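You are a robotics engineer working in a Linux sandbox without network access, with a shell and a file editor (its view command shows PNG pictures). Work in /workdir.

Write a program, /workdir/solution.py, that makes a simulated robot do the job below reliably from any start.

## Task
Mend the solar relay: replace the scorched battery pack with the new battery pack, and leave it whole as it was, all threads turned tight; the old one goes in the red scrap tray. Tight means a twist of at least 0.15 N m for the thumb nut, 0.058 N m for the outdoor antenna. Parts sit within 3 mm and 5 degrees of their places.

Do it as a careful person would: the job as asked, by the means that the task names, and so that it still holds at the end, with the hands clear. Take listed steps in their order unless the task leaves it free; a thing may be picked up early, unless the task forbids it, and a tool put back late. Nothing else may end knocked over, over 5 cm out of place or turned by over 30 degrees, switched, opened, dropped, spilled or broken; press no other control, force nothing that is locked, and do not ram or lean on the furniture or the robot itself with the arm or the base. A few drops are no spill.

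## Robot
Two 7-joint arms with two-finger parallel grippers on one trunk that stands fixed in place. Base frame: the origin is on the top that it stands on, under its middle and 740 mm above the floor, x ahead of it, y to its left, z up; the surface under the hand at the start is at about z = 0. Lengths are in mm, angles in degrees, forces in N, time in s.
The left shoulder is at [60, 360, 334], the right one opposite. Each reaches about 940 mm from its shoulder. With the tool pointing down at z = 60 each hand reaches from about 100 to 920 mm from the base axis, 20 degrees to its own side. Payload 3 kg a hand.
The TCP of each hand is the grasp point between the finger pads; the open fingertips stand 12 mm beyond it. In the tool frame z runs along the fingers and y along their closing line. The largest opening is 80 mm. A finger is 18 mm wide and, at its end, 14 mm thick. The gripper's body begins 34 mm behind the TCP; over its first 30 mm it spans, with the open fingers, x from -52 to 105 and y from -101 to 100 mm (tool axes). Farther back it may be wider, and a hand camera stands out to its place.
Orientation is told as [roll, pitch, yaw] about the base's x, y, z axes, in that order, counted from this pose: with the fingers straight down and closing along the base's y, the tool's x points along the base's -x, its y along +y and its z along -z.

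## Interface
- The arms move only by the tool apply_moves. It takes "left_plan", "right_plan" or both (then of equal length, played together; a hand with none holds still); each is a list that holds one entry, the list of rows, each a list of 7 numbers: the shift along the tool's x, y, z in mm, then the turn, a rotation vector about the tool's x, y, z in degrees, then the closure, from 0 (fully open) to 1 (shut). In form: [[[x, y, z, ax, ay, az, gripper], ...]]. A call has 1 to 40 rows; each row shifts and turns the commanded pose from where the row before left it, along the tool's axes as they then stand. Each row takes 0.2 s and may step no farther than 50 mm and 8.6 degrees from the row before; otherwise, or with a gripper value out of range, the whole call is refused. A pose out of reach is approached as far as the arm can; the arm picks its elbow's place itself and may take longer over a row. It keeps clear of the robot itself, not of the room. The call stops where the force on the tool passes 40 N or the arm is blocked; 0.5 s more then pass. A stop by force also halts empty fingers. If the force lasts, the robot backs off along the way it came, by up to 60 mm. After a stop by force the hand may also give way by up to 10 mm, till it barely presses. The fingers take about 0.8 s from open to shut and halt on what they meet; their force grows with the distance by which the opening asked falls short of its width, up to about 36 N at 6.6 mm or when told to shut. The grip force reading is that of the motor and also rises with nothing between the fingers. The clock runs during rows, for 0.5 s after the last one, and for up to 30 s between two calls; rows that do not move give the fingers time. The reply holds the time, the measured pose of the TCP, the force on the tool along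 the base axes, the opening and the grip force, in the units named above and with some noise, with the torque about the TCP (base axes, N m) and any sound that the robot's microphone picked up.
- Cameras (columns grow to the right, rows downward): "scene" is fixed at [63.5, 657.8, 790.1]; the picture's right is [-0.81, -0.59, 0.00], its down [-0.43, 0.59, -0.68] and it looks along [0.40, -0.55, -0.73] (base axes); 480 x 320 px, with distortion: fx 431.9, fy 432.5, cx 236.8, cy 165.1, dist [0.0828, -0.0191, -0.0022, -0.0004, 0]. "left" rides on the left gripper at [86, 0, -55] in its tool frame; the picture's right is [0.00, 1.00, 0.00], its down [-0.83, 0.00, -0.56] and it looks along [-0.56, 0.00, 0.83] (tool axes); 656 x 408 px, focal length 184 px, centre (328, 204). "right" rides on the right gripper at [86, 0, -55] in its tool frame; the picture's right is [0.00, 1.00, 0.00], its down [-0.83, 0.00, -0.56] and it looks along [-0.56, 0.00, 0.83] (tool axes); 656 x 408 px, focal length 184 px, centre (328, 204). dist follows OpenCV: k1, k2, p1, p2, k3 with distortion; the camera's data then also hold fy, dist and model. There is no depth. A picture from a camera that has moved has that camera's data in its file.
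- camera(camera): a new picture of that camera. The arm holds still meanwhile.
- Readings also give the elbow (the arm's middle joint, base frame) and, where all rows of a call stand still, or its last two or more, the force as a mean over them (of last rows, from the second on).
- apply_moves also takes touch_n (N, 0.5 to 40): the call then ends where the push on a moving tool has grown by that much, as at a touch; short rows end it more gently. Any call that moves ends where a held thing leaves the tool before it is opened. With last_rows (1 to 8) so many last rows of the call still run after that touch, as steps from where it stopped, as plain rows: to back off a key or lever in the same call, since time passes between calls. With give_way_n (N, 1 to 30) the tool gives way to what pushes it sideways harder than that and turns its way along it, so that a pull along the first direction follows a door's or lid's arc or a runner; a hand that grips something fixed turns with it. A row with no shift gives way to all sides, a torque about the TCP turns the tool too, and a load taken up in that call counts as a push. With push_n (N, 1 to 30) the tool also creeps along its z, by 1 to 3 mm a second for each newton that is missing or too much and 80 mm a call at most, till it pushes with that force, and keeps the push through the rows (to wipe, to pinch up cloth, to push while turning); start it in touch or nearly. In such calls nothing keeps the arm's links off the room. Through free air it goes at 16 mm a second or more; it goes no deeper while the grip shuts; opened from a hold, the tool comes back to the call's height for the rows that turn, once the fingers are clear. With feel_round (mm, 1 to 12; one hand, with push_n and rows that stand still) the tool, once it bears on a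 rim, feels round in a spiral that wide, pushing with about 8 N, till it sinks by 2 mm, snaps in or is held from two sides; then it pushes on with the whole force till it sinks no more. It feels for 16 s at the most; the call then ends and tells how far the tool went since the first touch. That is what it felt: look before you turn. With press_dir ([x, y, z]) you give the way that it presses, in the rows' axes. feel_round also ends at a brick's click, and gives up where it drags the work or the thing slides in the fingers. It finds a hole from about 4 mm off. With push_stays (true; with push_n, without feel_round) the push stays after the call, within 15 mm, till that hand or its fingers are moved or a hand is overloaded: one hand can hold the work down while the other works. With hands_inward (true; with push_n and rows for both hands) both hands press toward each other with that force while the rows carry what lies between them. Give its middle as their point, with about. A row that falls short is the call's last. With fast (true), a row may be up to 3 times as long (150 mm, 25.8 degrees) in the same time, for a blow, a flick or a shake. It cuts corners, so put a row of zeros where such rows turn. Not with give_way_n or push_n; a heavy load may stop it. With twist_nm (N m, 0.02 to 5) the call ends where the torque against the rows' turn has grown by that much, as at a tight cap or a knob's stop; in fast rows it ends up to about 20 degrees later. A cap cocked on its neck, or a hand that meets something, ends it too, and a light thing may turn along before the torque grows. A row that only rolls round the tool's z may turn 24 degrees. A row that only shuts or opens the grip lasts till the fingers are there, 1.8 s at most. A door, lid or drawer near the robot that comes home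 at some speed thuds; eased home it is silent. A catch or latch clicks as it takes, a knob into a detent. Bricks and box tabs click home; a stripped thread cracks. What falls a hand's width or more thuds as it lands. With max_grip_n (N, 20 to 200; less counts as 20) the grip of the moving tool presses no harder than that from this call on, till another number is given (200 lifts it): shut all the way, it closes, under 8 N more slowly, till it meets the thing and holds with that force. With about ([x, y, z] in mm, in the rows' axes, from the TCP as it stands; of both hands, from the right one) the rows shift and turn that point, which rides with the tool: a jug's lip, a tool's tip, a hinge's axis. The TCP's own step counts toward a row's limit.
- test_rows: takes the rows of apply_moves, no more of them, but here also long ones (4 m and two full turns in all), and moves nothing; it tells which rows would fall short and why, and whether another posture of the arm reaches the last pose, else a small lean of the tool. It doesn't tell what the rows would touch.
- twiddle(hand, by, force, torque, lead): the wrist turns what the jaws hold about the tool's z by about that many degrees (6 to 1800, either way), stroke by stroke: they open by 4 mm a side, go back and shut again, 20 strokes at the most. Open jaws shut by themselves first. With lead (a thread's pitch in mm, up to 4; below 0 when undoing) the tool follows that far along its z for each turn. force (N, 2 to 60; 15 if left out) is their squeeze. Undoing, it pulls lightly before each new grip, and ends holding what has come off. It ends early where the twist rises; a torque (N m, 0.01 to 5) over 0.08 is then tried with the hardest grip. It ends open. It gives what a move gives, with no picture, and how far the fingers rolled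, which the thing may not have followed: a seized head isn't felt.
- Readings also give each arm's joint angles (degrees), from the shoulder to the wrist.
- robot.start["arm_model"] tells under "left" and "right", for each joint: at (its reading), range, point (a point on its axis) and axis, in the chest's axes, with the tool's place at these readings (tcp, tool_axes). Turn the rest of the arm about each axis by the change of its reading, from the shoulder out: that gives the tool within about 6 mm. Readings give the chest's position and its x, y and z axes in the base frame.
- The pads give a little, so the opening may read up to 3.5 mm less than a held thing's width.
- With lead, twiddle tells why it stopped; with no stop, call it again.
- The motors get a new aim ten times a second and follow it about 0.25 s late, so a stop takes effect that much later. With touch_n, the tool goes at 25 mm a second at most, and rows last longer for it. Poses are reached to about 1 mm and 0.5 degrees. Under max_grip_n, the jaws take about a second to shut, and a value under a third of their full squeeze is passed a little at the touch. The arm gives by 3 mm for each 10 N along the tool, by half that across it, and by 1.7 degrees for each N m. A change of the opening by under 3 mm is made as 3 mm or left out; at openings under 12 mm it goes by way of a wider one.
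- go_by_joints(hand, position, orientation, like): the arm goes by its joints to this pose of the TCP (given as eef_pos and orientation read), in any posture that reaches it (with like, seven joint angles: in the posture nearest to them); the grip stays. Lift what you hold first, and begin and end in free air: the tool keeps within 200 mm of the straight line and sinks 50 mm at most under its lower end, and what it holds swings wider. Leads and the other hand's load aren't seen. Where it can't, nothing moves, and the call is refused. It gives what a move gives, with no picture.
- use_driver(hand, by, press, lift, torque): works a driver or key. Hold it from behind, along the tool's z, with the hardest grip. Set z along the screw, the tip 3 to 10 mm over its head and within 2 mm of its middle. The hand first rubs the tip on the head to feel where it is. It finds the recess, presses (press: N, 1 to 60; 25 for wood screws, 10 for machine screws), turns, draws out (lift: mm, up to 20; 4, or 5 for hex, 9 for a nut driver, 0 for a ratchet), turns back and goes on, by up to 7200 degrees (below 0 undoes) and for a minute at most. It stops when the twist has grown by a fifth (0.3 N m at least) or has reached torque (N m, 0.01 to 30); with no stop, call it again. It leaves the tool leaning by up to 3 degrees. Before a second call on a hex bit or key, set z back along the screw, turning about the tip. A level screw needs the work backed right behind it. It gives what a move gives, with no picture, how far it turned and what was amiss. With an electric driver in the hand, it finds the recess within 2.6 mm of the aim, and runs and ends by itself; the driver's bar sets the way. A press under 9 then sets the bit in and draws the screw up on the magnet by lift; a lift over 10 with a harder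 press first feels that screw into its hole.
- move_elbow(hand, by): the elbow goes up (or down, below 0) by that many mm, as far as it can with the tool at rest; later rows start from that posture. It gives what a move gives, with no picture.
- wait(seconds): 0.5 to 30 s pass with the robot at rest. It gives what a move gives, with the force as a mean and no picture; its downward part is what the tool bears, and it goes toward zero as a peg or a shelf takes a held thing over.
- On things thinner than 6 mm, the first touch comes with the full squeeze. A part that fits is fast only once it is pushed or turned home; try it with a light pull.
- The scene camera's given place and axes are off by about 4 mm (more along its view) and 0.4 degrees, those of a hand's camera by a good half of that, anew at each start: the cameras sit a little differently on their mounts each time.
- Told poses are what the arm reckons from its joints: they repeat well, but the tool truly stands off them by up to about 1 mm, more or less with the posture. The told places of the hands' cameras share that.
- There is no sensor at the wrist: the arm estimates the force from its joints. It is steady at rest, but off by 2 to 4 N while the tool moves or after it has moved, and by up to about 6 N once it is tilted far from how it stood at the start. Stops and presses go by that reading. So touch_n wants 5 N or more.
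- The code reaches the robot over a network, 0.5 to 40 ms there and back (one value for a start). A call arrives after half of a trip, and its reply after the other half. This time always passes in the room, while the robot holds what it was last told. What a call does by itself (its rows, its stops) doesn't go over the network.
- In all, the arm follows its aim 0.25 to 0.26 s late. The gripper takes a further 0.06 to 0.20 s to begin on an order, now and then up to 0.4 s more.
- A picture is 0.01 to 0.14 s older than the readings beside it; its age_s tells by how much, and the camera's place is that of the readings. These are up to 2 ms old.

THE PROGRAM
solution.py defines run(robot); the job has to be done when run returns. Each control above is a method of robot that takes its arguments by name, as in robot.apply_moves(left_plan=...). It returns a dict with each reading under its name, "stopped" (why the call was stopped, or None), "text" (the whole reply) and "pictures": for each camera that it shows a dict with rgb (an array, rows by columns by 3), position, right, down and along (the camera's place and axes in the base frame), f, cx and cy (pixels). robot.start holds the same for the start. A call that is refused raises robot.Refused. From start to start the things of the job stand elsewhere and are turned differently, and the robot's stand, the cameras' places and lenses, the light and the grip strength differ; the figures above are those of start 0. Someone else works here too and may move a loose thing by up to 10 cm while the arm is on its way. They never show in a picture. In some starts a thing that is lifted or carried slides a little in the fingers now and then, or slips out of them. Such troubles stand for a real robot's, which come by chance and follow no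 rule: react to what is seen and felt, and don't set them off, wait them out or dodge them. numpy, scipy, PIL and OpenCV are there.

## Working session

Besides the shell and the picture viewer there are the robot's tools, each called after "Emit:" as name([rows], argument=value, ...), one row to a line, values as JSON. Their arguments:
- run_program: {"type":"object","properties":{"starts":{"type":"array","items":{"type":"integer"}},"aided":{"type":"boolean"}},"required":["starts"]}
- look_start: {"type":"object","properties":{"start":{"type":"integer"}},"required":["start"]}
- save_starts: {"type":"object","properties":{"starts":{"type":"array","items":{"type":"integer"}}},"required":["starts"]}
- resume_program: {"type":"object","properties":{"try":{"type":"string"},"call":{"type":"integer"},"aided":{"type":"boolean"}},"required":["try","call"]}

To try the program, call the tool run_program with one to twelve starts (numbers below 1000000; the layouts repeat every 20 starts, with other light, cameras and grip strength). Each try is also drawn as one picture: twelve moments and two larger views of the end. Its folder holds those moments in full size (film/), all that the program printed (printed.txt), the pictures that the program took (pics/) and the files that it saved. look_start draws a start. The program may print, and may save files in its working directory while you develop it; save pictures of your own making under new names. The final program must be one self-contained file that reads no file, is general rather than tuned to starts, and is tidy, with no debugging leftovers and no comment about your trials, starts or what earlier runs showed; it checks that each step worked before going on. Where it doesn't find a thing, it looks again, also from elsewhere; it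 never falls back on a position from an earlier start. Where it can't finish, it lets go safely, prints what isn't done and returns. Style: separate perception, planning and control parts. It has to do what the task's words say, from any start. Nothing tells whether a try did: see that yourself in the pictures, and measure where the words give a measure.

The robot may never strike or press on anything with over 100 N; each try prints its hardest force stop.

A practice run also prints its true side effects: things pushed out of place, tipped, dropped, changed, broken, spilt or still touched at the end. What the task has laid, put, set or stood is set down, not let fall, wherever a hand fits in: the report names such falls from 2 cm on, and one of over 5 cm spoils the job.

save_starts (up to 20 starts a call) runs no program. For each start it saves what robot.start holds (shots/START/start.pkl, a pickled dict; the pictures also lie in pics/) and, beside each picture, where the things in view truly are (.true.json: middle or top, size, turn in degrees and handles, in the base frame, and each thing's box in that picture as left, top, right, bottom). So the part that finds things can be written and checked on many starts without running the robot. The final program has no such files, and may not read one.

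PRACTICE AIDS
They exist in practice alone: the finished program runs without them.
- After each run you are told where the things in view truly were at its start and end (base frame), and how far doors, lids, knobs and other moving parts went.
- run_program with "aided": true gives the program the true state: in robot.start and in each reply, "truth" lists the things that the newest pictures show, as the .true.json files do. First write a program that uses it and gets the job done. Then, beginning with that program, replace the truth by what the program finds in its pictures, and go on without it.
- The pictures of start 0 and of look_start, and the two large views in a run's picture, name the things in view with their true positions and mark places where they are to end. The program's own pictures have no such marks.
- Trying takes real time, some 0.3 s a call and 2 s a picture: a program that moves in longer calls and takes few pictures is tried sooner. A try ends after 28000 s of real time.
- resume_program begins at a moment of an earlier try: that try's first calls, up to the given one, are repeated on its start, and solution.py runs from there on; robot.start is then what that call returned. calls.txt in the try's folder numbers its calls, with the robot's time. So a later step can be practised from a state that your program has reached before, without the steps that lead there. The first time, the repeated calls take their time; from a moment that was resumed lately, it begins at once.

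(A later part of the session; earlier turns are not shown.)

```bash
cd /workdir && cat src/00_head.py src/10_geometry.py src/15_models.py src/17_parts.py
```

```text
"""Mend the solar relay: open it, swap the battery pack and close it again.

The program has five parts:
  geometry    rigid poses and solid models of the things on the table
  perception  finds those models in the pictures of the hand cameras
  planning    chooses arms, grips, carrying heights and places to lay parts
  control     turns goals into rows for one arm
  job         the steps of the repair, each checked before the next
Lengths are in mm, angles in degrees, forces in N.
"""
import contextlib
import functools
import itertools
import math

import cv2
import numpy as np
from scipy.spatial import ConvexHull
from scipy.spatial.transform import Rotation


class Trouble(Exception):
    """A step has failed."""


class Retry(Trouble):
    """Something is not as it was thought to be; the move has to be planned anew."""


class Blocked(Trouble):
    """The arm was stopped on a way that should have been free."""


class Lost(Trouble):
    """The part in work has got away from the hand."""


# =============================================================================
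# Geometry
# =============================================================================

def turn(vector):
    """Rotation matrix of a rotation vector in degrees."""
    return Rotation.from_rotvec(np.asarray(vector, float), degrees=True).as_matrix()


def wrap(angle, period=360.0):
    return (angle + period / 2) % period - period / 2


def unit(v):
    return v / np.maximum(np.linalg.norm(v, axis=-1, keepdims=True), 1e-9)


class Pose:
    """A rigid transform; `a @ b` chains poses or moves points."""

    def __init__(self, R=None, t=(0, 0, 0)):
        self.R = np.eye(3) if R is None else R
        self.t = np.array(t, float)

    @staticmethod
    def flat(x, y, z=0.0, yaw=0.0):
        return Pose(turn([0, 0, yaw]), (x, y, z))

    def __matmul__(self, other):
        if isinstance(other, Pose):
            return Pose(self.R @ other.R, self.R @ other.t + self.t)
        return np.asarray(other, float) @ self.R.T + self.t

    def inverse(self):
        return Pose(self.R.T, -self.R.T @ self.t)

    def shifted(self, x=0.0, y=0.0, z=0.0):
        return Pose(self.R, self.t + (x, y, z))

    @property
    def yaw(self):
        return math.degrees(math.atan2(self.R[1, 0], self.R[0, 0]))

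    @property
    def tilt(self):
        return math.degrees(math.acos(np.clip(self.R[2, 2], -1, 1)))


(WOOD, GREY, WHITE, PAPER, DARK, HOLE, BLUE, NAVY, RED, ORANGE, BROWN, YELLOW, ANY, GLOSSY, HAND) = range(15)


def ring(radius, z, x=0.0, y=0.0, n=20):
    a = np.arange(n) * 2 * np.pi / n
    return np.c_[x + radius * np.cos(a), y + radius * np.sin(a), np.full(n, float(z))]


def rect(lx, ly, z, x=0.0, y=0.0, cut=0.0):
    """A level rectangle, anticlockwise, with its corners cut off by `cut`."""
    a, b = lx / 2, ly / 2
    half = [(a, cut - b), (a, b - cut), (a - cut, b), (cut - a, b)] if cut else [(a, -b), (a, b)]
    return np.array([(x + s * p, y + s * q, z) for s in (1, -1) for p, q in half], float)


def along_edge(a, b, spacing):
    n = max(1, round(float(np.linalg.norm(b - a)) / spacing))
    return a + np.outer((np.arange(n) + 0.5) / n, b - a)


class Solid:
    """A convex body lofted through level outlines. Marks are patches on its top."""

    def __init__(self, colour, *outlines, marks=(), traced=True):
        self.colour, self.outlines, self.marks, self.traced = colour, outlines, marks, traced
        self.corners = np.vstack(outlines)
        self.centre = self.corners.mean(0)
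        self.radius = np.linalg.norm(self.corners - self.centre, axis=1).max()
        n = len(outlines[0])
        self.faces = [outlines[0][::-1], outlines[-1]]
        for low, high in zip(outlines, outlines[1:]):
            self.faces += [np.array([low[i], low[(i + 1) % n], high[(i + 1) % n], high[i]]) for i in range(n)]
        self.normals = unit(np.array([np.cross(f[2] - f[0], f[1] - f[-1]) * -1 for f in self.faces]))
        self.offsets = np.array([f[0] @ m for f, m in zip(self.faces, self.normals)])

    def edges(self):
        """Each edge as its two ends and the normals of the faces that meet there."""
        n, levels, normals = len(self.outlines[0]), len(self.outlines), self.normals
        for k, outline in enumerate(self.outlines):
            for i in range(n):
                below = normals[0] if k == 0 else normals[2 + (k - 1) * n + i]
                above = normals[1] if k == levels - 1 else normals[2 + k * n + i]
                yield outline[i], outline[(i + 1) % n], below, above
                if k < levels - 1:
                    yield outline[i], self.outlines[k + 1][i], above, normals[2 + k * n + (i - 1) % n]
        for _, outline in self.marks:
            for a, b in zip(outline, np.roll(outline, -1, 0)):
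                yield a, b, normals[1], -normals[1]

    def colour_at(self, points, on_top):
        colours = np.full(len(points), self.colour)
        for colour, outline in self.marks:
            sides = np.roll(outline, -1, 0) - outline
            gap = points[:, None, :2] - outline[:, :2]
            inside = (sides[:, 0] * gap[..., 1] - sides[:, 1] * gap[..., 0] >= 0).all(1)
            colours[inside & on_top] = colour
        return colours

    def hit(self, origin, rays):
        """Where rays enter the body: distance (inf for a miss) and face."""
        slope = rays @ self.normals.T
        slope[np.abs(slope) < 1e-9] = 1e-9
        reach = (self.offsets - self.normals @ origin) / slope
        entering = np.where(slope < 0, reach, -np.inf)
        near, far = entering.max(1), np.where(slope > 0, reach, np.inf).min(1)
        return np.where((near < far) & (near > 0), near, np.inf), entering.argmax(1)


class Model:
    """Solids that form one rigid part. Its origin is the middle of its underside."""

    def __init__(self, solids, spacing=4.0, period=360.0):
        self.solids, self.period = solids, period
        self.colour = solids[0].colour
        self.corners = np.vstack([s.corners for s in solids])
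        self.centre = (self.corners.min(0) + self.corners.max(0)) / 2
        self.radius = np.linalg.norm(self.corners - self.centre, axis=1).max()
        self.height = self.corners[:, 2].max()
        self.skin = np.vstack([along_edge(a, b, spacing) for s in solids for face in s.faces
                               for a, b in zip(face, np.roll(face, -1, 0))])
        rows = [(p, unit(b - a), n1, n2) for s in solids if s.traced for a, b, n1, n2 in s.edges()
                for p in along_edge(a, b, spacing)]
        self.points, self.tangents, self.left, self.right = np.array(rows).reshape(-1, 4, 3).transpose(1, 0, 2)


class Thing:
    """A model at a pose in the base frame."""

    def __init__(self, name, model, pose):
        self.name, self.model, self.pose = name, model, pose

    def at(self, pose):
        return Thing(self.name, self.model, pose)

    @property
    def centre(self):
        return self.pose @ self.model.centre


def box(colour, lx, ly, z0, z1, x=0.0, y=0.0, cut=0.0, bevel=0.0, **options):
    outlines = [rect(lx, ly, z0, x, y, cut), rect(lx, ly, z1 - bevel, x, y, cut)]
    if bevel:
        outlines.append(rect(lx - 2 * bevel, ly - 2 * bevel, z1, x, y, cut))
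    return Solid(colour, *outlines, **options)


def rod(colour, profile, x=0.0, y=0.0, n=20, **options):
    """A round body from (radius, height) pairs."""
    return Solid(colour, *[ring(r, z, x, y, n) for r, z in profile], **options)


STUDS = ((44, 0), (-44, 0))
POST = (-70, 26)
STUD_TOP = 76
PITCH = 1.0
ALL_ROUND = tuple(range(0, 360, 15))

BASE = Model(
    [box(GREY, 184.3, 100, 5, 10, cut=3, bevel=0.7, marks=[(ANY, rect(72, 41.6, 10))])]
    + [box(DARK, 164.3, 3.4, 10, 13.35, y=side * 42.3) for side in (1, -1)]
    + [box(DARK, 3.4, 80, 10, 13.35, x=side * 84.4) for side in (1, -1)]
    + [rod(ANY, [(4.6, 10), (4.6, STUD_TOP)], x, y, 10, traced=False) for x, y in (*STUDS, POST)], 6)
COVER = Model(
    [box(GREY, 180.3, 96, 0, 57, cut=2, bevel=0.4,
         marks=[(NAVY, rect(125.1, 17.6, 57, 10.1, side * 35.1)) for side in (1, -1)]
         + [(DARK, ring(3.6, 57, x, y, 10)) for x, y in STUDS] + [(DARK, ring(4.15, 57, *POST, 10))]),
     box(GREY, 14, 44, 57, 75, traced=False)], 6)
NUT = Model([rod(BLUE, [(12.9, 4.8), (12.9, 15.45), (12.35, 16)], marks=[(HOLE, ring(3, 16, n=10))]),
             rod(BLUE, [(7.2, 0), (7.2, 4.8)]), rod(HOLE, [(3, -0.01), (3, 0.01)], n=10)], 3, period=0)
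ANTENNA = Model([rod(DARK, [(5.4, 24.2), (4.93, 92.8), (2.9, 96)], n=12),
                 rod(DARK, [(7.3, 0), (7.3, 24.2)], n=12)], 3, period=0)
SLEEVE = Model([rod(WHITE, [(8, 0), (8, 14)], marks=[(HOLE, ring(3.9, 14, n=10))]),
                rod(HOLE, [(3.9, -0.01), (3.9, 0.01)], n=10)], 2.5, period=0)
CLAMP = Model([box(ORANGE, 107.4, 20, 0, 4, cut=1.5, marks=[(ANY, ring(3.4, 4, x, y, 10)) for x, y in STUDS]),
               box(ORANGE, 39.1, 13, 4, 15, bevel=0.4)], 3, period=180)
BOARD = Model([box(RED, 111.5, 43.9, 0, 1.6, cut=1.5, marks=[(ANY, ring(3.7, 1.6, x, y, 10)) for x, y in STUDS]),
               box(RED, 30.5, 23.9, 1.6, 12.25, marks=[(WHITE, rect(30.3, 23.7, 12.25))])], 4, period=180)
NEW_PACK = Model([box(BLUE, 67.9, 37.8, 0, 20, cut=1.5, bevel=1.7,
                      marks=[(PAPER, rect(39.3, 20, 20, -7)), (YELLOW, rect(7.7, 16.6, 20, 22.6))])], 3)
OLD_PACK = Model([box(BROWN, 67.6, 37.3, 0, 20, cut=1.5, bevel=1.9,
                      marks=[(PAPER, rect(23, 20, 20, -15.3)), (GLOSSY, ring(16.5, 20, 13.5))])], 3)
TRAY_FLOOR = 4
TRAY = Model([box(RED, 139.3, 99.5, 0, TRAY_FLOOR, cut=3, traced=False)]
             + [box(RED, 135, 3.3, TRAY_FLOOR, 23.6, y=side * 48.1) for side in (1, -1)]
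             + [box(RED, 3.3, 95, TRAY_FLOOR, 23.6, x=side * 68) for side in (1, -1)], 6, period=180)
LEAFLET = Model([Solid(GREY, rect(420, 170, 0, y=-11), rect(420, 2, 265, y=39))], 14)
MAST = Model([rod(ANY, [(55, 0), (55, 60)]), box(ANY, 190, 64, 60, 107, x=-27), box(ANY, 140, 44, 107, 900, x=-60)], 50)
SHOULDER = Model([rod(ANY, [(100, 0), (100, 900)])], 50)
FIXTURES = [Thing("mast", MAST, Pose()), *[Thing("shoulder", SHOULDER, Pose.flat(60, y)) for y in (360, -360)]]


DOWN = np.diag([-1.0, 1.0, -1.0])
LYING, OVER = (0, 90, 0), (0, 180, 0)
ACROSS, ALONG, ENDWISE = (0, 0, 0), (0, 0, 90), (90, 0, 0)
BACKS = (2, 5.5, 8.5, 10.5)


class Grip:
    """The tool's pose in a part's frame, with the jaws' opening on the way there and their reading on the part.

    proper: the part can be fitted with it. cost: how much less it is liked than the usual grip.
    """

    def __init__(self, pose, opening, width, proper=False, cost=0.0):
        self.pose, self.opening, self.width, self.proper, self.cost = pose, opening, width, proper, cost


class Part(Thing):
    """A part of the relay.

    slot: its place in the relay. height, opening, width, yaws: of its usual grip from above.
    ways: the turns, other than upright, in which it can lie; those that are soonest set right come first.
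    holds: how else it can be pinched, as the direction of the closing line, the width and points between the pads.
    tip: the greatest tilt at which it may be let go on the table and still settles upright.
    turns, torque: of its thread, if it has one, and the twist at which that is tight (N m).
    where: "relay" (fitted), "studs" (loose in its slot), "table" (upright), "astray", "tray", "hand" or None.
    """

    def __init__(self, name, model, slot, height, opening, width, yaws=ALL_ROUND, ways=(), holds=(),
                 tip=0, turns=0, torque=0.0):
        super().__init__(name, model, Pose())
        self.slot, self.where = Pose.flat(*slot), "relay"
        self.height, self.opening, self.width, self.yaws = height, opening, width, yaws
        self.ways, self.holds = [turn(way) for way in ((0, 0, 0), *ways)], holds
        self.tip, self.turns, self.torque = tip, turns, torque

    def way_of(self, pose):
        """Index of the way of lying that a pose is nearest to."""
        return int(np.argmax([way[2] @ pose.R[2] for way in self.ways]))

    def upright_grips(self, proper=True):
        shifts = (0, 20, -20) if self.model in (OLD_PACK, NEW_PACK) else (0,)
        return [Grip(Pose.flat(shift, 0, self.height, yaw) @ Pose(DOWN), opening, self.width, proper and not shift,
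                     5 * abs(shift) + 8 * (self.opening - opening))
                for yaw in (self.yaws if self.model.period else [0]) for shift in shifts
                for opening in (self.opening, self.width + 6)]

    def leaning_grips(self):
        """Grips from all sides of each hold, with the middle of the pads (best) or with their corners."""
        grips = []
        for closing, width, points in self.holds:
            sides, leans = (0, 180), range(0, 360, 6)
            if not self.model.period:
                sides, leans = (sides, (90, 270)) if closing == ENDWISE else ((0,), leans)
            for side, lean in itertools.product(sides, leans):
                R = turn(closing) @ turn([0, 0, side]) @ DOWN @ turn([0, lean, 0])
                for (rank, point), aside, back in itertools.product(enumerate(points), (0, 3.5, -3.5, 7, -7), BACKS):
                    pose = Pose(R, point + R @ (aside, 0, -back))
                    cost = 200 + 6 * back + 8 * abs(aside) + 50 * bool(rank)
                    grips += [Grip(pose, min(80, width + 11), width, cost=cost),
                              Grip(pose, width + 5, width, cost=cost + 50)]
        return grips


def flipped(sleeve):
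    """The same pose of a sleeve, whose ends are alike, counted from its other end."""
    return sleeve @ Pose(turn(OVER), (0, 0, SLEEVE.height))


def on_axis(*heights):
    return [(0, 0, z) for z in heights]


def relay_parts():
    """The parts in the order in which they come off, and the new pack last."""
    antenna = dict(height=71, opening=22, width=9.6, ways=[(0, 92, 0)], turns=3, torque=0.058,
                   holds=[(ACROSS, 9.7, on_axis(66, 86, 46)), (ACROSS, 14, on_axis(12, 3, 21))])
    nut = dict(height=14.5, opening=32, width=24.4, ways=[LYING, (0, 40, 0), OVER], tip=18, turns=6, torque=0.15,
               holds=[(ACROSS, 24.4, on_axis(10.4, 14, 6.5)), (ACROSS, 14, on_axis(1.5)),
                      (ENDWISE, 15.6, [(0, 0, 8), (5, 0, 8), (-5, 0, 8)])])
    cover = dict(height=71, opening=32, width=13.9, yaws=(90, 270), tip=6, holds=[(ALONG, 13.9, on_axis(70))])
    board = dict(height=15.3, opening=42, width=22.9, yaws=(0, 180), ways=[OVER], tip=18,
                 holds=[(ACROSS, 22.9, on_axis(8)), (ALONG, 30, on_axis(8)),
                        (ACROSS, 43.5, [(x, 0, 1) for x in (0, 48, -48)])])
    sleeve = dict(height=14.5, opening=28, width=15.1, yaws=(-15, 0, 15, 165, 180, 195), ways=[LYING], tip=24,
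                  holds=[(ACROSS, 15.1, on_axis(8, 12.5)), (ENDWISE, 13.6, [(0, 0, 7), (5.5, 0, 7), (-5.5, 0, 7)])])
    clamp = dict(height=17.3, opening=28, width=13.0, yaws=(0, 180), ways=[(105, 0, 0), (-105, 0, 0), OVER], tip=42,
                 holds=[(ACROSS, 13, on_axis(10)), (ALONG, 38.8, on_axis(12)),
                        (ACROSS, 19.6, [(x, 0, 2) for x in (0, 46, -46)])])
    pack = dict(height=23.4, opening=54, width=37.4, yaws=(0, 180), tip=24,
                ways=[(90, 0, 0), (-90, 0, 0), LYING, (0, -90, 0), OVER],
                holds=[(ACROSS, 37.4, [*on_axis(10, 15, 4), (24, 0, 10), (-24, 0, 10)]),
                       (ALONG, 67.6, on_axis(10, 15, 4)), (ENDWISE, 19.6, [(0, y, 10) for y in (0, 12, -12)])])
    return [Part("antenna", ANTENNA, (*POST, 67), **antenna),
            *[Part("thumb nut", NUT, (*stud, 67), **nut) for stud in STUDS],
            Part("cover", COVER, (0, 0, 10), **cover),
            Part("board", BOARD, (0, 0, 48), **board),
            *[Part("sleeve", SLEEVE, (*stud, 34), **sleeve) for stud in STUDS],
            Part("clamp", CLAMP, (0, 0, 30), **clamp),
            Part("old pack", OLD_PACK, (0, 0, 10), **pack),
            Part("new pack", NEW_PACK, (0, 0, 10), **pack)]
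```

```bash
cd /workdir && cat src/50_job.py
```

```text
# =============================================================================
# Job
# =============================================================================

LOOKOUTS = [[(400, -120, 340, -55), (400, 0, 340, 0), (400, 150, 340, 80), (330, 0, 340, 190)],
            [(460, 200, 330, 140), (300, 180, 330, 30), (330, -60, 330, -40), (480, -200, 330, 110)]]
SEARCH_PLACES = [(380, 0), (330, 280), (330, -280), (560, 250), (560, -250)]
PROBES = [(0, 0), (0, 0), (-1.2, 0), (1.2, 0), (0, 1), (0, -1), (-2.5, 0), (2.5, 0)]


class Job:
    def __init__(self, robot):
        self.arms = [Arm(robot, "left"), Arm(robot, "right")]
        self.arm = self.main = self.helper = None
        self.scene = Scene()
        self.load = self.grip = None

    # ----- getting about -----

    def go(self, goal, clearance=0.0, then=None):
        """Travel to a stance, or as far above it as the things below demand, if the arm can go on to `then`."""
        if self.arm.swivel > 90 and not self.load:
            self.straighten()
        if not self.try_ways(goal, clearance, then):
            log("   way refused")  # DEV
            self.straighten()
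            if not self.try_ways(goal, clearance, then):
                self.arm.reach.refused.append(goal if then is None else then)
                raise Retry("the arm finds no way")

    def try_ways(self, goal, clearance=0.0, then=None):
        arm, heights = self.arm, self.scene.heights(self.load)
        points = hand_points(round(max(arm.width, arm.opening)), 0)
        floor = max(130, min(arm.stance[2], goal[2]))
        if self.load:
            points = np.vstack([points, self.grip.pose.inverse() @ self.load.model.corners,
                                self.grip.pose.inverse() @ footprint(self.load.model)])
            floor = 28 - (points @ tool_pose(goal).R[2]).min()
        goal = changed(goal, z=goal[2] + max(0, clearance - slack(heights, goal, points)))
        arm.raise_elbow()
        for way in routes(arm.reach, arm.stance, goal, heights, points, floor):
            if arm.can_follow(way + ([] if then is None else between(goal, then, 25))):
                arm.travel(way)
                return True
        return False

    def straighten(self):
        """Bring the arm into its usual posture, in the middle of its reach."""
        arm = self.arm
        place = arm.reach.place_at(500, np.clip(arm.reach.bearing(arm.stance), *sorted(arm.reach.open_side)))
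        if not self.try_ways(upright(*place, 200, arm.reach.yaw_at(place, -45)), 70):
            arm.play(between(arm.stance, changed(arm.stance, z=max(250, arm.stance[2])), 20))
        if arm.swivel > 45 and arm.stance[2] > 100:
            arm.unswivel()

    def use(self, arm):
        """Let this arm work and the other rest."""
        if arm is not self.arm:
            self.go(self.arm.reach.rest)
            self.arm.raise_elbow()
            self.arm = arm
        if not arm.mount.known:
            self.calibrate()

    # ----- looking -----

    def look(self):
        if self.load:
            self.load.pose = self.arm.measured @ self.grip.pose.inverse()
        view = self.arm.look()
        snapshot(self, view)  # DEV
        return view

    def look_round(self, place, heights, wrists=(-165, -45, 75)):
        """Pictures of a place from several sides, as far as the arm can take them."""
        reach, views = self.arm.reach, []
        place = reach.nearest(place)
        wrists = sorted(wrists, reverse=bool(reach.wrist(self.arm.stance) > -45))
        for wrist, z in zip(wrists, itertools.cycle(heights)):
            with contextlib.suppress(Retry):
                self.go(upright(*place, z, reach.yaw_at(place, wrist)), 25)
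                views.append(self.look())
        return views or [self.look()]

    def survey(self):
        left, self.arm = self.arms
        for arm in self.arms:
            arm.rise(360, 40)
        left.move(left.reach.rest)
        views = []
        for lookouts in LOOKOUTS:
            for lookout in lookouts:
                self.arm.move(upright(*lookout))
                views.append(self.look())
            if self.scene.survey(views):
                return
        raise Trouble("relay, new pack, tray and leaflet were not all found")

    def calibrate(self):
        """Look at the relay from all sides to learn how the camera sits."""
        for _ in range(3):
            views = self.look_round(self.scene.base.centre, (300, 205), (-180, -90, 0, 90))
            if self.scene.calibrate(views):
                return
            self.arm.mount.error = Pose()
            self.scene.follow(self.scene.base, views, 200)
        raise Trouble("the relay does not look as it should")

    def find(self, thing, near):
        """Look for a thing round a place and then all over the table. A close look has to bear out what is found."""
        scene = self.scene
        for least, place in itertools.product((FOUND, FAINT), [near, *SEARCH_PLACES]):
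            views = self.look_round(place, (210,))
            scene.review(views, thing)
            if thing not in scene.parts or thing.where == "relay":
                if scene.follow(thing, views, 260):
                    return
            elif scene.locate(thing, views, place, 260):
                if scene.locate(thing, self.look_round(thing.centre, (thing.centre[2] + 90,)), thing.centre, 40, least):
                    return
                thing.where = None
        raise Trouble(f"the {thing.name} is not to be found")

    def see(self, thing, view):
        """Update a thing from a picture; if it has gone from its place, find it and plan anew.

        A close picture shows too little of a large thing to tell where it has gone.
        """
        before, least = thing.pose, FOUND / 2 if thing in self.scene.strays() else FOUND
        seen = self.scene.is_hidden(thing, view) or self.scene.follow(thing, [view], least=least)
        moved = np.linalg.norm(thing.pose.t - before.t) > 12 or abs((thing.pose @ before.inverse()).yaw) > 12
        if not seen or (moved and thing in (self.scene.tray, *self.scene.relay())):
            self.find(thing, thing.centre)
        if moved or not seen:
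            raise Retry(f"the {thing.name} has been moved")

    # ----- taking -----

    def pick(self, part, stance, grip):
        arm, in_slot = self.arm, part.where in ("relay", "studs")
        if in_slot and part.turns:
            stance = changed(stance, yaw=self.sweep(part, stance)[0])
        on_part = part.pose.inverse() @ tool_pose(stance)
        arm.opening = grip.opening
        self.go(backed(stance, 45), 15, stance)
        self.see(part, self.look())
        stance = stance_of(part.pose @ on_part, stance[3])
        ready = backed(stance, 45)
        arm.move(ready)
        touched = arm.play(between(ready, stance, 5), touch_n=7)
        if touched and np.linalg.norm(arm.measured.t - stance[:3]) > (5 if part.where == "astray" else 2.5):
            log("   pick blocked", arm.measured.t - stance[:3])  # DEV
            arm.reach.refused.append(stance)
        elif part.where == "astray" or self.scene.is_unmoved(part, self.look()):
            arm.grip(0)
            if abs(arm.width - grip.width) < 2.5:
                return self.take_up(part, grip)
            log("   pick missed", arm.width)  # DEV
            arm.grip(grip.opening)
        arm.move(ready, 15)
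        if part.where == "astray":
            self.find(part, part.centre)
        raise Retry(f"the {part.name} was not gripped")

    def take_up(self, part, grip):
        """Free a gripped part from where it is."""
        arm, where = self.arm, part.where
        if where in ("relay", "studs") and part.turns:
            self.unscrew(part)
        self.load, self.grip, part.where = part, grip, "hand"
        if where in ("relay", "studs"):
            arm.rise(STUD_TOP + part.height + 12, 12)
        elif where == "astray":
            arm.rise(arm.stance[2] + 25, 8)

    def sweep(self, part, stance):
        """The widest span of yaws through which the hand can turn at a stance."""
        reach, planner = self.arm.reach, self.planner(part, "table")
        spans = [[]]
        for yaw in sorted(reach.yaw_at(stance, np.linspace(reach.WRIST[0] + 3, reach.WRIST[1] - 3, 30))):
            if planner.stance(reach, tool_pose(changed(stance, yaw=yaw)), planner.round_relay, part.opening) is None:
                spans.append([])
            else:
                spans[-1].append(yaw)
        span = max(spans, key=len)
        if len(span) < 5:
            raise Trouble(f"there is no room to turn the {part.name}")
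        return span[0], span[-1]

    def unscrew(self, part):
        """Turn the gripped part off its thread, and see that the relay stays behind when it is raised."""
        arm, scene, where = self.arm, self.scene, part.where
        sweep = self.sweep(part, arm.stance)
        if where == "relay":
            arm.roll(-25, PITCH, 5)
            angles = [370 * part.turns + 130, 360, 360]
        else:
            angles = [0] + [360] * (part.turns + 2)
        for angle in angles:
            if scene.follow_thread(part, self.look()) > 15:
                raise Trouble(f"the relay turns along with the {part.name}")
            arm.wind(-angle, sweep, part.opening)
            low = arm.stance
            arm.rise(low[2] + 6, 2)
            part.where = None
            flat = scene.relay_is_flat(self.look())
            part.where = where
            if flat:
                return
            arm.move(low, 2)
        raise Trouble(f"the {part.name} does not come off")

    # ----- putting -----

    def aim(self, part, host, place, yaw):
        """Look how the part is held and where its host is; returns the stance for the part's place on the host."""
        view = self.look()
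        if abs(self.arm.width - self.grip.width) > 4:
            raise Lost(f"the {part.name} is no longer between the jaws")
        self.scene.follow_held(part, view)
        grip = self.grip
        self.grip = Grip(part.pose.inverse() @ view.hand.pose, grip.opening, grip.width, grip.proper)
        log("   in hand", self.grip.pose.inverse().t, stance_of(self.grip.pose, 0)[3:])  # DEV
        if host:
            self.see(host, view)
        return stance_of((host.pose @ place if host else place) @ self.grip.pose, yaw)

    def let_go(self, part, pose, where):
        part.pose, part.where, self.load = pose, where, None
        self.arm.grip(min(80, self.grip.width + 8))

    def lay(self, part, where, stance, target):
        """Set the held part down on the table or in the tray."""
        arm, scene = self.arm, self.scene
        host = scene.tray if where == "tray" else None
        place = host.pose.inverse() @ target if host else target
        self.go(stance, 120 if host else 25, stance)
        top = arm.stance[2]
        for _ in range(2):
            stance = self.aim(part, host, place, stance[3])
            arm.move(changed(stance, z=top))
            touched = arm.feel_down([(stance[2] + 6, 5), (stance[2] - 10, 1.5)], 5)
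            log("   touch", touched, arm.measured.t[2] - stance[2])  # DEV
            if touched and arm.measured.t[2] < stance[2] + 4.5:
                break
            arm.rise(top)
        else:
            arm.reach.refused.append(stance)
            scene.review(self.look_round(target.t, (210,)), part)
            raise Retry(f"the {part.name} does not come down where it should")
        pose = settled(part, tool_pose(stance) @ self.grip.pose.inverse(), TRAY_FLOOR if host else 0)
        self.let_go(part, pose, where if host or pose.tilt < 1 else "astray")
        arm.move(backed(arm.stance, 45), 20)
        self.see(part, self.look())
        scene.settle(part, part.pose)

    def fit(self, part, stance, target):
        """Put the held part into its slot in the relay."""
        arm, scene = self.arm, self.scene
        place = scene.base.pose.inverse() @ target
        over = STUD_TOP + 12 - part.slot.t[2]
        self.go(changed(stance, z=stance[2] + over), 0, stance)
        arm.heard = ""
        for aside in PROBES:
            stance = self.aim(part, scene.base, place, stance[3])
            stance[:2] += tool_pose(stance).R[:2, :2] @ aside
            arm.move(changed(stance, z=stance[2] + over - 6))
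            seat = stance[2] + part.turns * PITCH
            entry = stance[2] + (10 if part.model is COVER else over - 12)
            legs = [(entry + 4, 5), (max(entry - 4, seat + 5), 2), (seat + 5, 5), (seat - 6, 1.5)]
            touched = arm.feel_down(legs, 10 if part is scene.new_pack else 5 if part.turns else 6)
            log("   touch", touched, arm.measured.t[2] - seat, arm.measured.t - stance[:3])  # DEV
            if touched and arm.measured.t[2] < seat + 2.2:
                break
            arm.rise(stance[2] + over, 8)
        else:
            self.grip.proper = False
            raise Retry(f"the {part.name} does not go into its slot")
        if part is scene.new_pack and not self.snap_in():
            arm.rise(stance[2] + over, 8)
            raise Retry(f"the {part.name} does not snap in")
        if part.turns:
            self.screw_on(part)
        self.let_go(part, scene.base.pose @ part.slot, "relay")
        arm.rise(max(STUD_TOP, part.pose.t[2] + part.model.height) + 25, 12)
        self.check_seat(part)

    def snap_in(self):
        """Press the held pack down. True if it is heard to snap home."""
        arm = self.arm
        for force in (22, 9):
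            if "snap" not in arm.heard:
                arm.feel_down([(arm.stance[2] - 14, 1)], force)
        log("   snap", arm.heard)  # DEV
        arm.move(changed(arm.stance, z=arm.measured.t[2]), 2)
        return "snap" in arm.heard

    def check_seat(self, part):
        scene = self.scene
        for views in (lambda: [self.look()], lambda: self.look_round(part.centre, (part.centre[2] + 110,))):
            views = views()
            if scene.follow(scene.base, views) and scene.is_seated(part, views):
                return
        log("NOT SEATED", part.name)  # DEV
        part.where = None
        self.find(part, part.centre)
        raise Retry(f"the {part.name} is not seated")

    def centre_on(self, part, turns_left):
        """With open jaws, look where the relay has drifted and get over the part again. Returns the drift in yaw."""
        arm, base = self.arm, self.scene.base
        place = part.slot.shifted(z=turns_left * PITCH)
        arm.grip(part.opening)
        part.pose = base.pose @ place
        drift = self.scene.follow_thread(part, self.look())
        arm.move(upright(*base.pose @ place @ (0, 0, part.height), arm.stance[3]), 3)
        return drift

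    def screw_on(self, part):
        """Run the part down its thread by long strokes, and tighten it by feel."""
        arm, scene = self.arm, self.scene
        arm.turn_about((scene.base.pose @ part.slot).t, 80)
        self.let_go(part, scene.base.pose @ part.slot, None)
        left = 360 * (part.turns - 0.6) - 80
        while self.centre_on(part, 0.6 + left / 360) < 8 and left > 1:
            left = arm.wind(left, self.sweep(part, arm.stance), part.opening, twist_nm=0.24)
        self.tighten(part)

    def tighten(self, part):
        """Turn the part till the twist rises, then a little at a time, till the twist that it takes is proved.

        That takes one reading well over the mark or two just over it; a reading falls short where the pads slip.
        """
        arm, twists = self.arm, [0]
        for _ in range(8):
            arm.roll(arm.stance[3] - np.mean(self.sweep(part, arm.stance)))
            if twists[-1] > 0.3 * part.torque or arm.twiddle(700, part.torque + 0.03):
                twists.append(arm.try_twist(11, part.opening))
                log("   twist", part.name, arm.reply["clock"], len(twists) - 1, twists[-1])  # DEV
                if max(twists) > part.torque + 0.05 or sorted(twists)[-2] > part.torque:
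                    return
            self.centre_on(part, 0)
        raise Trouble(f"the {part.name} could not be proved tight")

    # ----- the repair -----

    def planner(self, part, goal):
        return Planner(self.scene, part, goal, self.main.reach, self.helper.reach)

    def choose_arms(self):
        def drawback(arm):
            reach, scene = arm.reach, self.scene
            relay, *others = [reach.distance(thing.centre) for thing in (scene.base, scene.new_pack, scene.tray)]
            return (max(0, 400 - relay, relay - 680) / 10 + abs(relay - 520) / 500
                    + sum(not reach.NEAR + 15 < distance < reach.FAR - 15 for distance in others))

        self.main, self.helper = sorted(self.arms, key=drawback)

    def make_room(self, part, goal):
        """Move a laid part that keeps the hand from gripping this one."""
        near = [other for other in self.scene.parts if other is not part and other.where in ("table", "astray")
                and np.linalg.norm(other.centre - part.centre) < 170 + other.model.radius]
        near.sort(key=lambda other: np.linalg.norm(other.centre - part.centre) - other.model.radius)
        for count in range(1, len(near) + 1):
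            with self.scene.without(near[:count]):
                helps = self.planner(part, goal).pick(self.arm.stance)
            for other in near[:count][::-1] if helps else ():
                if self.planner(other, "table").pick(self.arm.stance):
                    return self.bring(other, "table", 6)
        self.shove(part, goal)

    def shove(self, part, goal):
        """Push a part out of a corner with the shut fingers."""
        push = part.where in ("table", "astray") and self.planner(part, goal).shove(self.arm.stance)
        if not push:
            raise Trouble(f"there is no way to grip the {part.name}")
        reach, first, last = push
        log("  plan shove", first, last)  # DEV
        self.use(self.main if reach is self.main.reach else self.helper)
        arm = self.arm
        arm.opening = 0
        self.go(backed(first, 45), 15, first)
        self.see(part, self.look())
        arm.move(backed(first, 45))
        if arm.play(between(arm.stance, first, 5), touch_n=7) or arm.play(between(first, last, 4), touch_n=6):
            reach.refused.append(first)
        arm.move(np.r_[arm.stance[:3] - 4 * unit(last - first)[:3], arm.stance[3:]])
        arm.move(backed(arm.stance, 45), 15)
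        arm.grip(part.opening)
        part.where = None
        self.find(part, last)

    def advance(self, part, goal):
        """Take the part up or put it down. True once it has been put at its goal."""
        planner = self.planner(part, goal)
        if not self.load:
            choice = planner.pick(self.arm.stance)
            if choice is None:
                self.make_room(part, goal)
                return False
            reach, stance, grip = choice
            log("  plan pick", part.where, reach is self.main.reach, stance, grip.cost, grip.width)  # DEV
            self.use(self.main if reach is self.main.reach else self.helper)
            self.pick(part, stance, grip)
            return False
        reach = self.arm.reach
        wrist = -45 + 60 * reach.sign if goal == "relay" and part.turns else reach.wrist(self.arm.stance)
        choice = planner.put(reach, self.grip, wrist)
        if choice is None:
            raise Trouble(f"there is no place for the {part.name}")
        where, stance, target = choice
        log("  plan put", where, stance, target.tilt)  # DEV
        if where == "relay":
            self.fit(part, stance, target)
        else:
            self.lay(part, where, stance, target)
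        return part.where == goal

    def bring(self, part, goal, moves=24):
        """Get a part to the relay, the tray or a free spot on the table."""
        for arm in self.arms:
            arm.reach.refused = []
        mishap, setback = None, "it took too many moves"
        for _ in range(moves):
            try:
                if mishap:
                    self.recover(part, mishap)
                    mishap = None
                if part.where == goal == "tray" or self.advance(part, goal):
                    return
            except Retry as exception:
                log("RETRY", exception)  # DEV
                setback = exception
            except (Lost, Blocked) as exception:
                log(type(exception).__name__.upper(), part.name, exception)  # DEV
                mishap = setback = exception
        raise Trouble(f"the {part.name} could not be brought to the {goal} ({setback})")

    def recover(self, part, mishap):
        """After a part has slipped out or the arm has run into something, see how things lie."""
        arm, near = self.arm, self.arm.stance[:3]
        if isinstance(mishap, Lost):
            if self.load:
                part.pose = arm.measured @ self.grip.pose.inverse()
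            self.load = part.where = None
            arm.grip(part.opening)
        with contextlib.suppress(Blocked):
            arm.rise(min(near[2] + 60, 260))
        if part.where is None:
            self.find(part, near)
        else:
            self.scene.review(self.look_round(near, (210,)), self.load)

    def mend(self):
        scene = self.scene
        self.survey()
        self.choose_arms()
        self.use(self.main)
        in_the_way = scene.parts[:-2]
        for part in in_the_way:
            self.bring(part, "table")
        self.bring(scene.old_pack, "tray")
        for part in [scene.new_pack, *reversed(in_the_way)]:
            self.bring(part, "relay")
        self.inspect()

    def inspect(self):
        """Look the closed relay over."""
        scene = self.scene
        views = self.look_round(scene.base.centre, (230,))
        if not scene.follow(scene.base, views):
            raise Trouble("the relay does not look as it should")
        for part in scene.parts:
            if (part.turns or part.model is COVER) and not scene.is_seated(part, views):
                raise Trouble(f"the {part.name} is not in its place")

    def withdraw(self):
        """Set down whatever is held, let go and take the hand away."""
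        with contextlib.suppress(Trouble):
            if self.load:
                self.bring(self.load, "table", 4)
        with contextlib.suppress(Trouble):
            if self.load:
                self.arm.feel_down([(13, 4)], 6)
        with contextlib.suppress(Trouble):
            if not self.arm.opening:
                self.load = None
                self.arm.grip(min(80, self.arm.width + 8))
                self.arm.move(backed(self.arm.stance, 30), 15)
            if self.scene.leaflet:
                self.go(self.arm.reach.rest)

    def undone(self):
        """What is not where it should end."""
        return [f"the {part.name} is not {'in the tray' if goal == 'tray' else 'known to be fitted'}"
                for part in self.scene.parts
                for goal in ["tray" if part is self.scene.old_pack else "relay"] if part.where != goal]


def run(robot):
    job = Job(robot)
    try:
        job.mend()
        print("The relay is mended.")
    except (Trouble, robot.Refused) as trouble:
        print("Not done:", "; ".join([str(trouble), *job.undone()]))
        log("TROUBLE", str(trouble))  # DEV
    with contextlib.suppress(robot.Refused):
        job.withdraw()
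```

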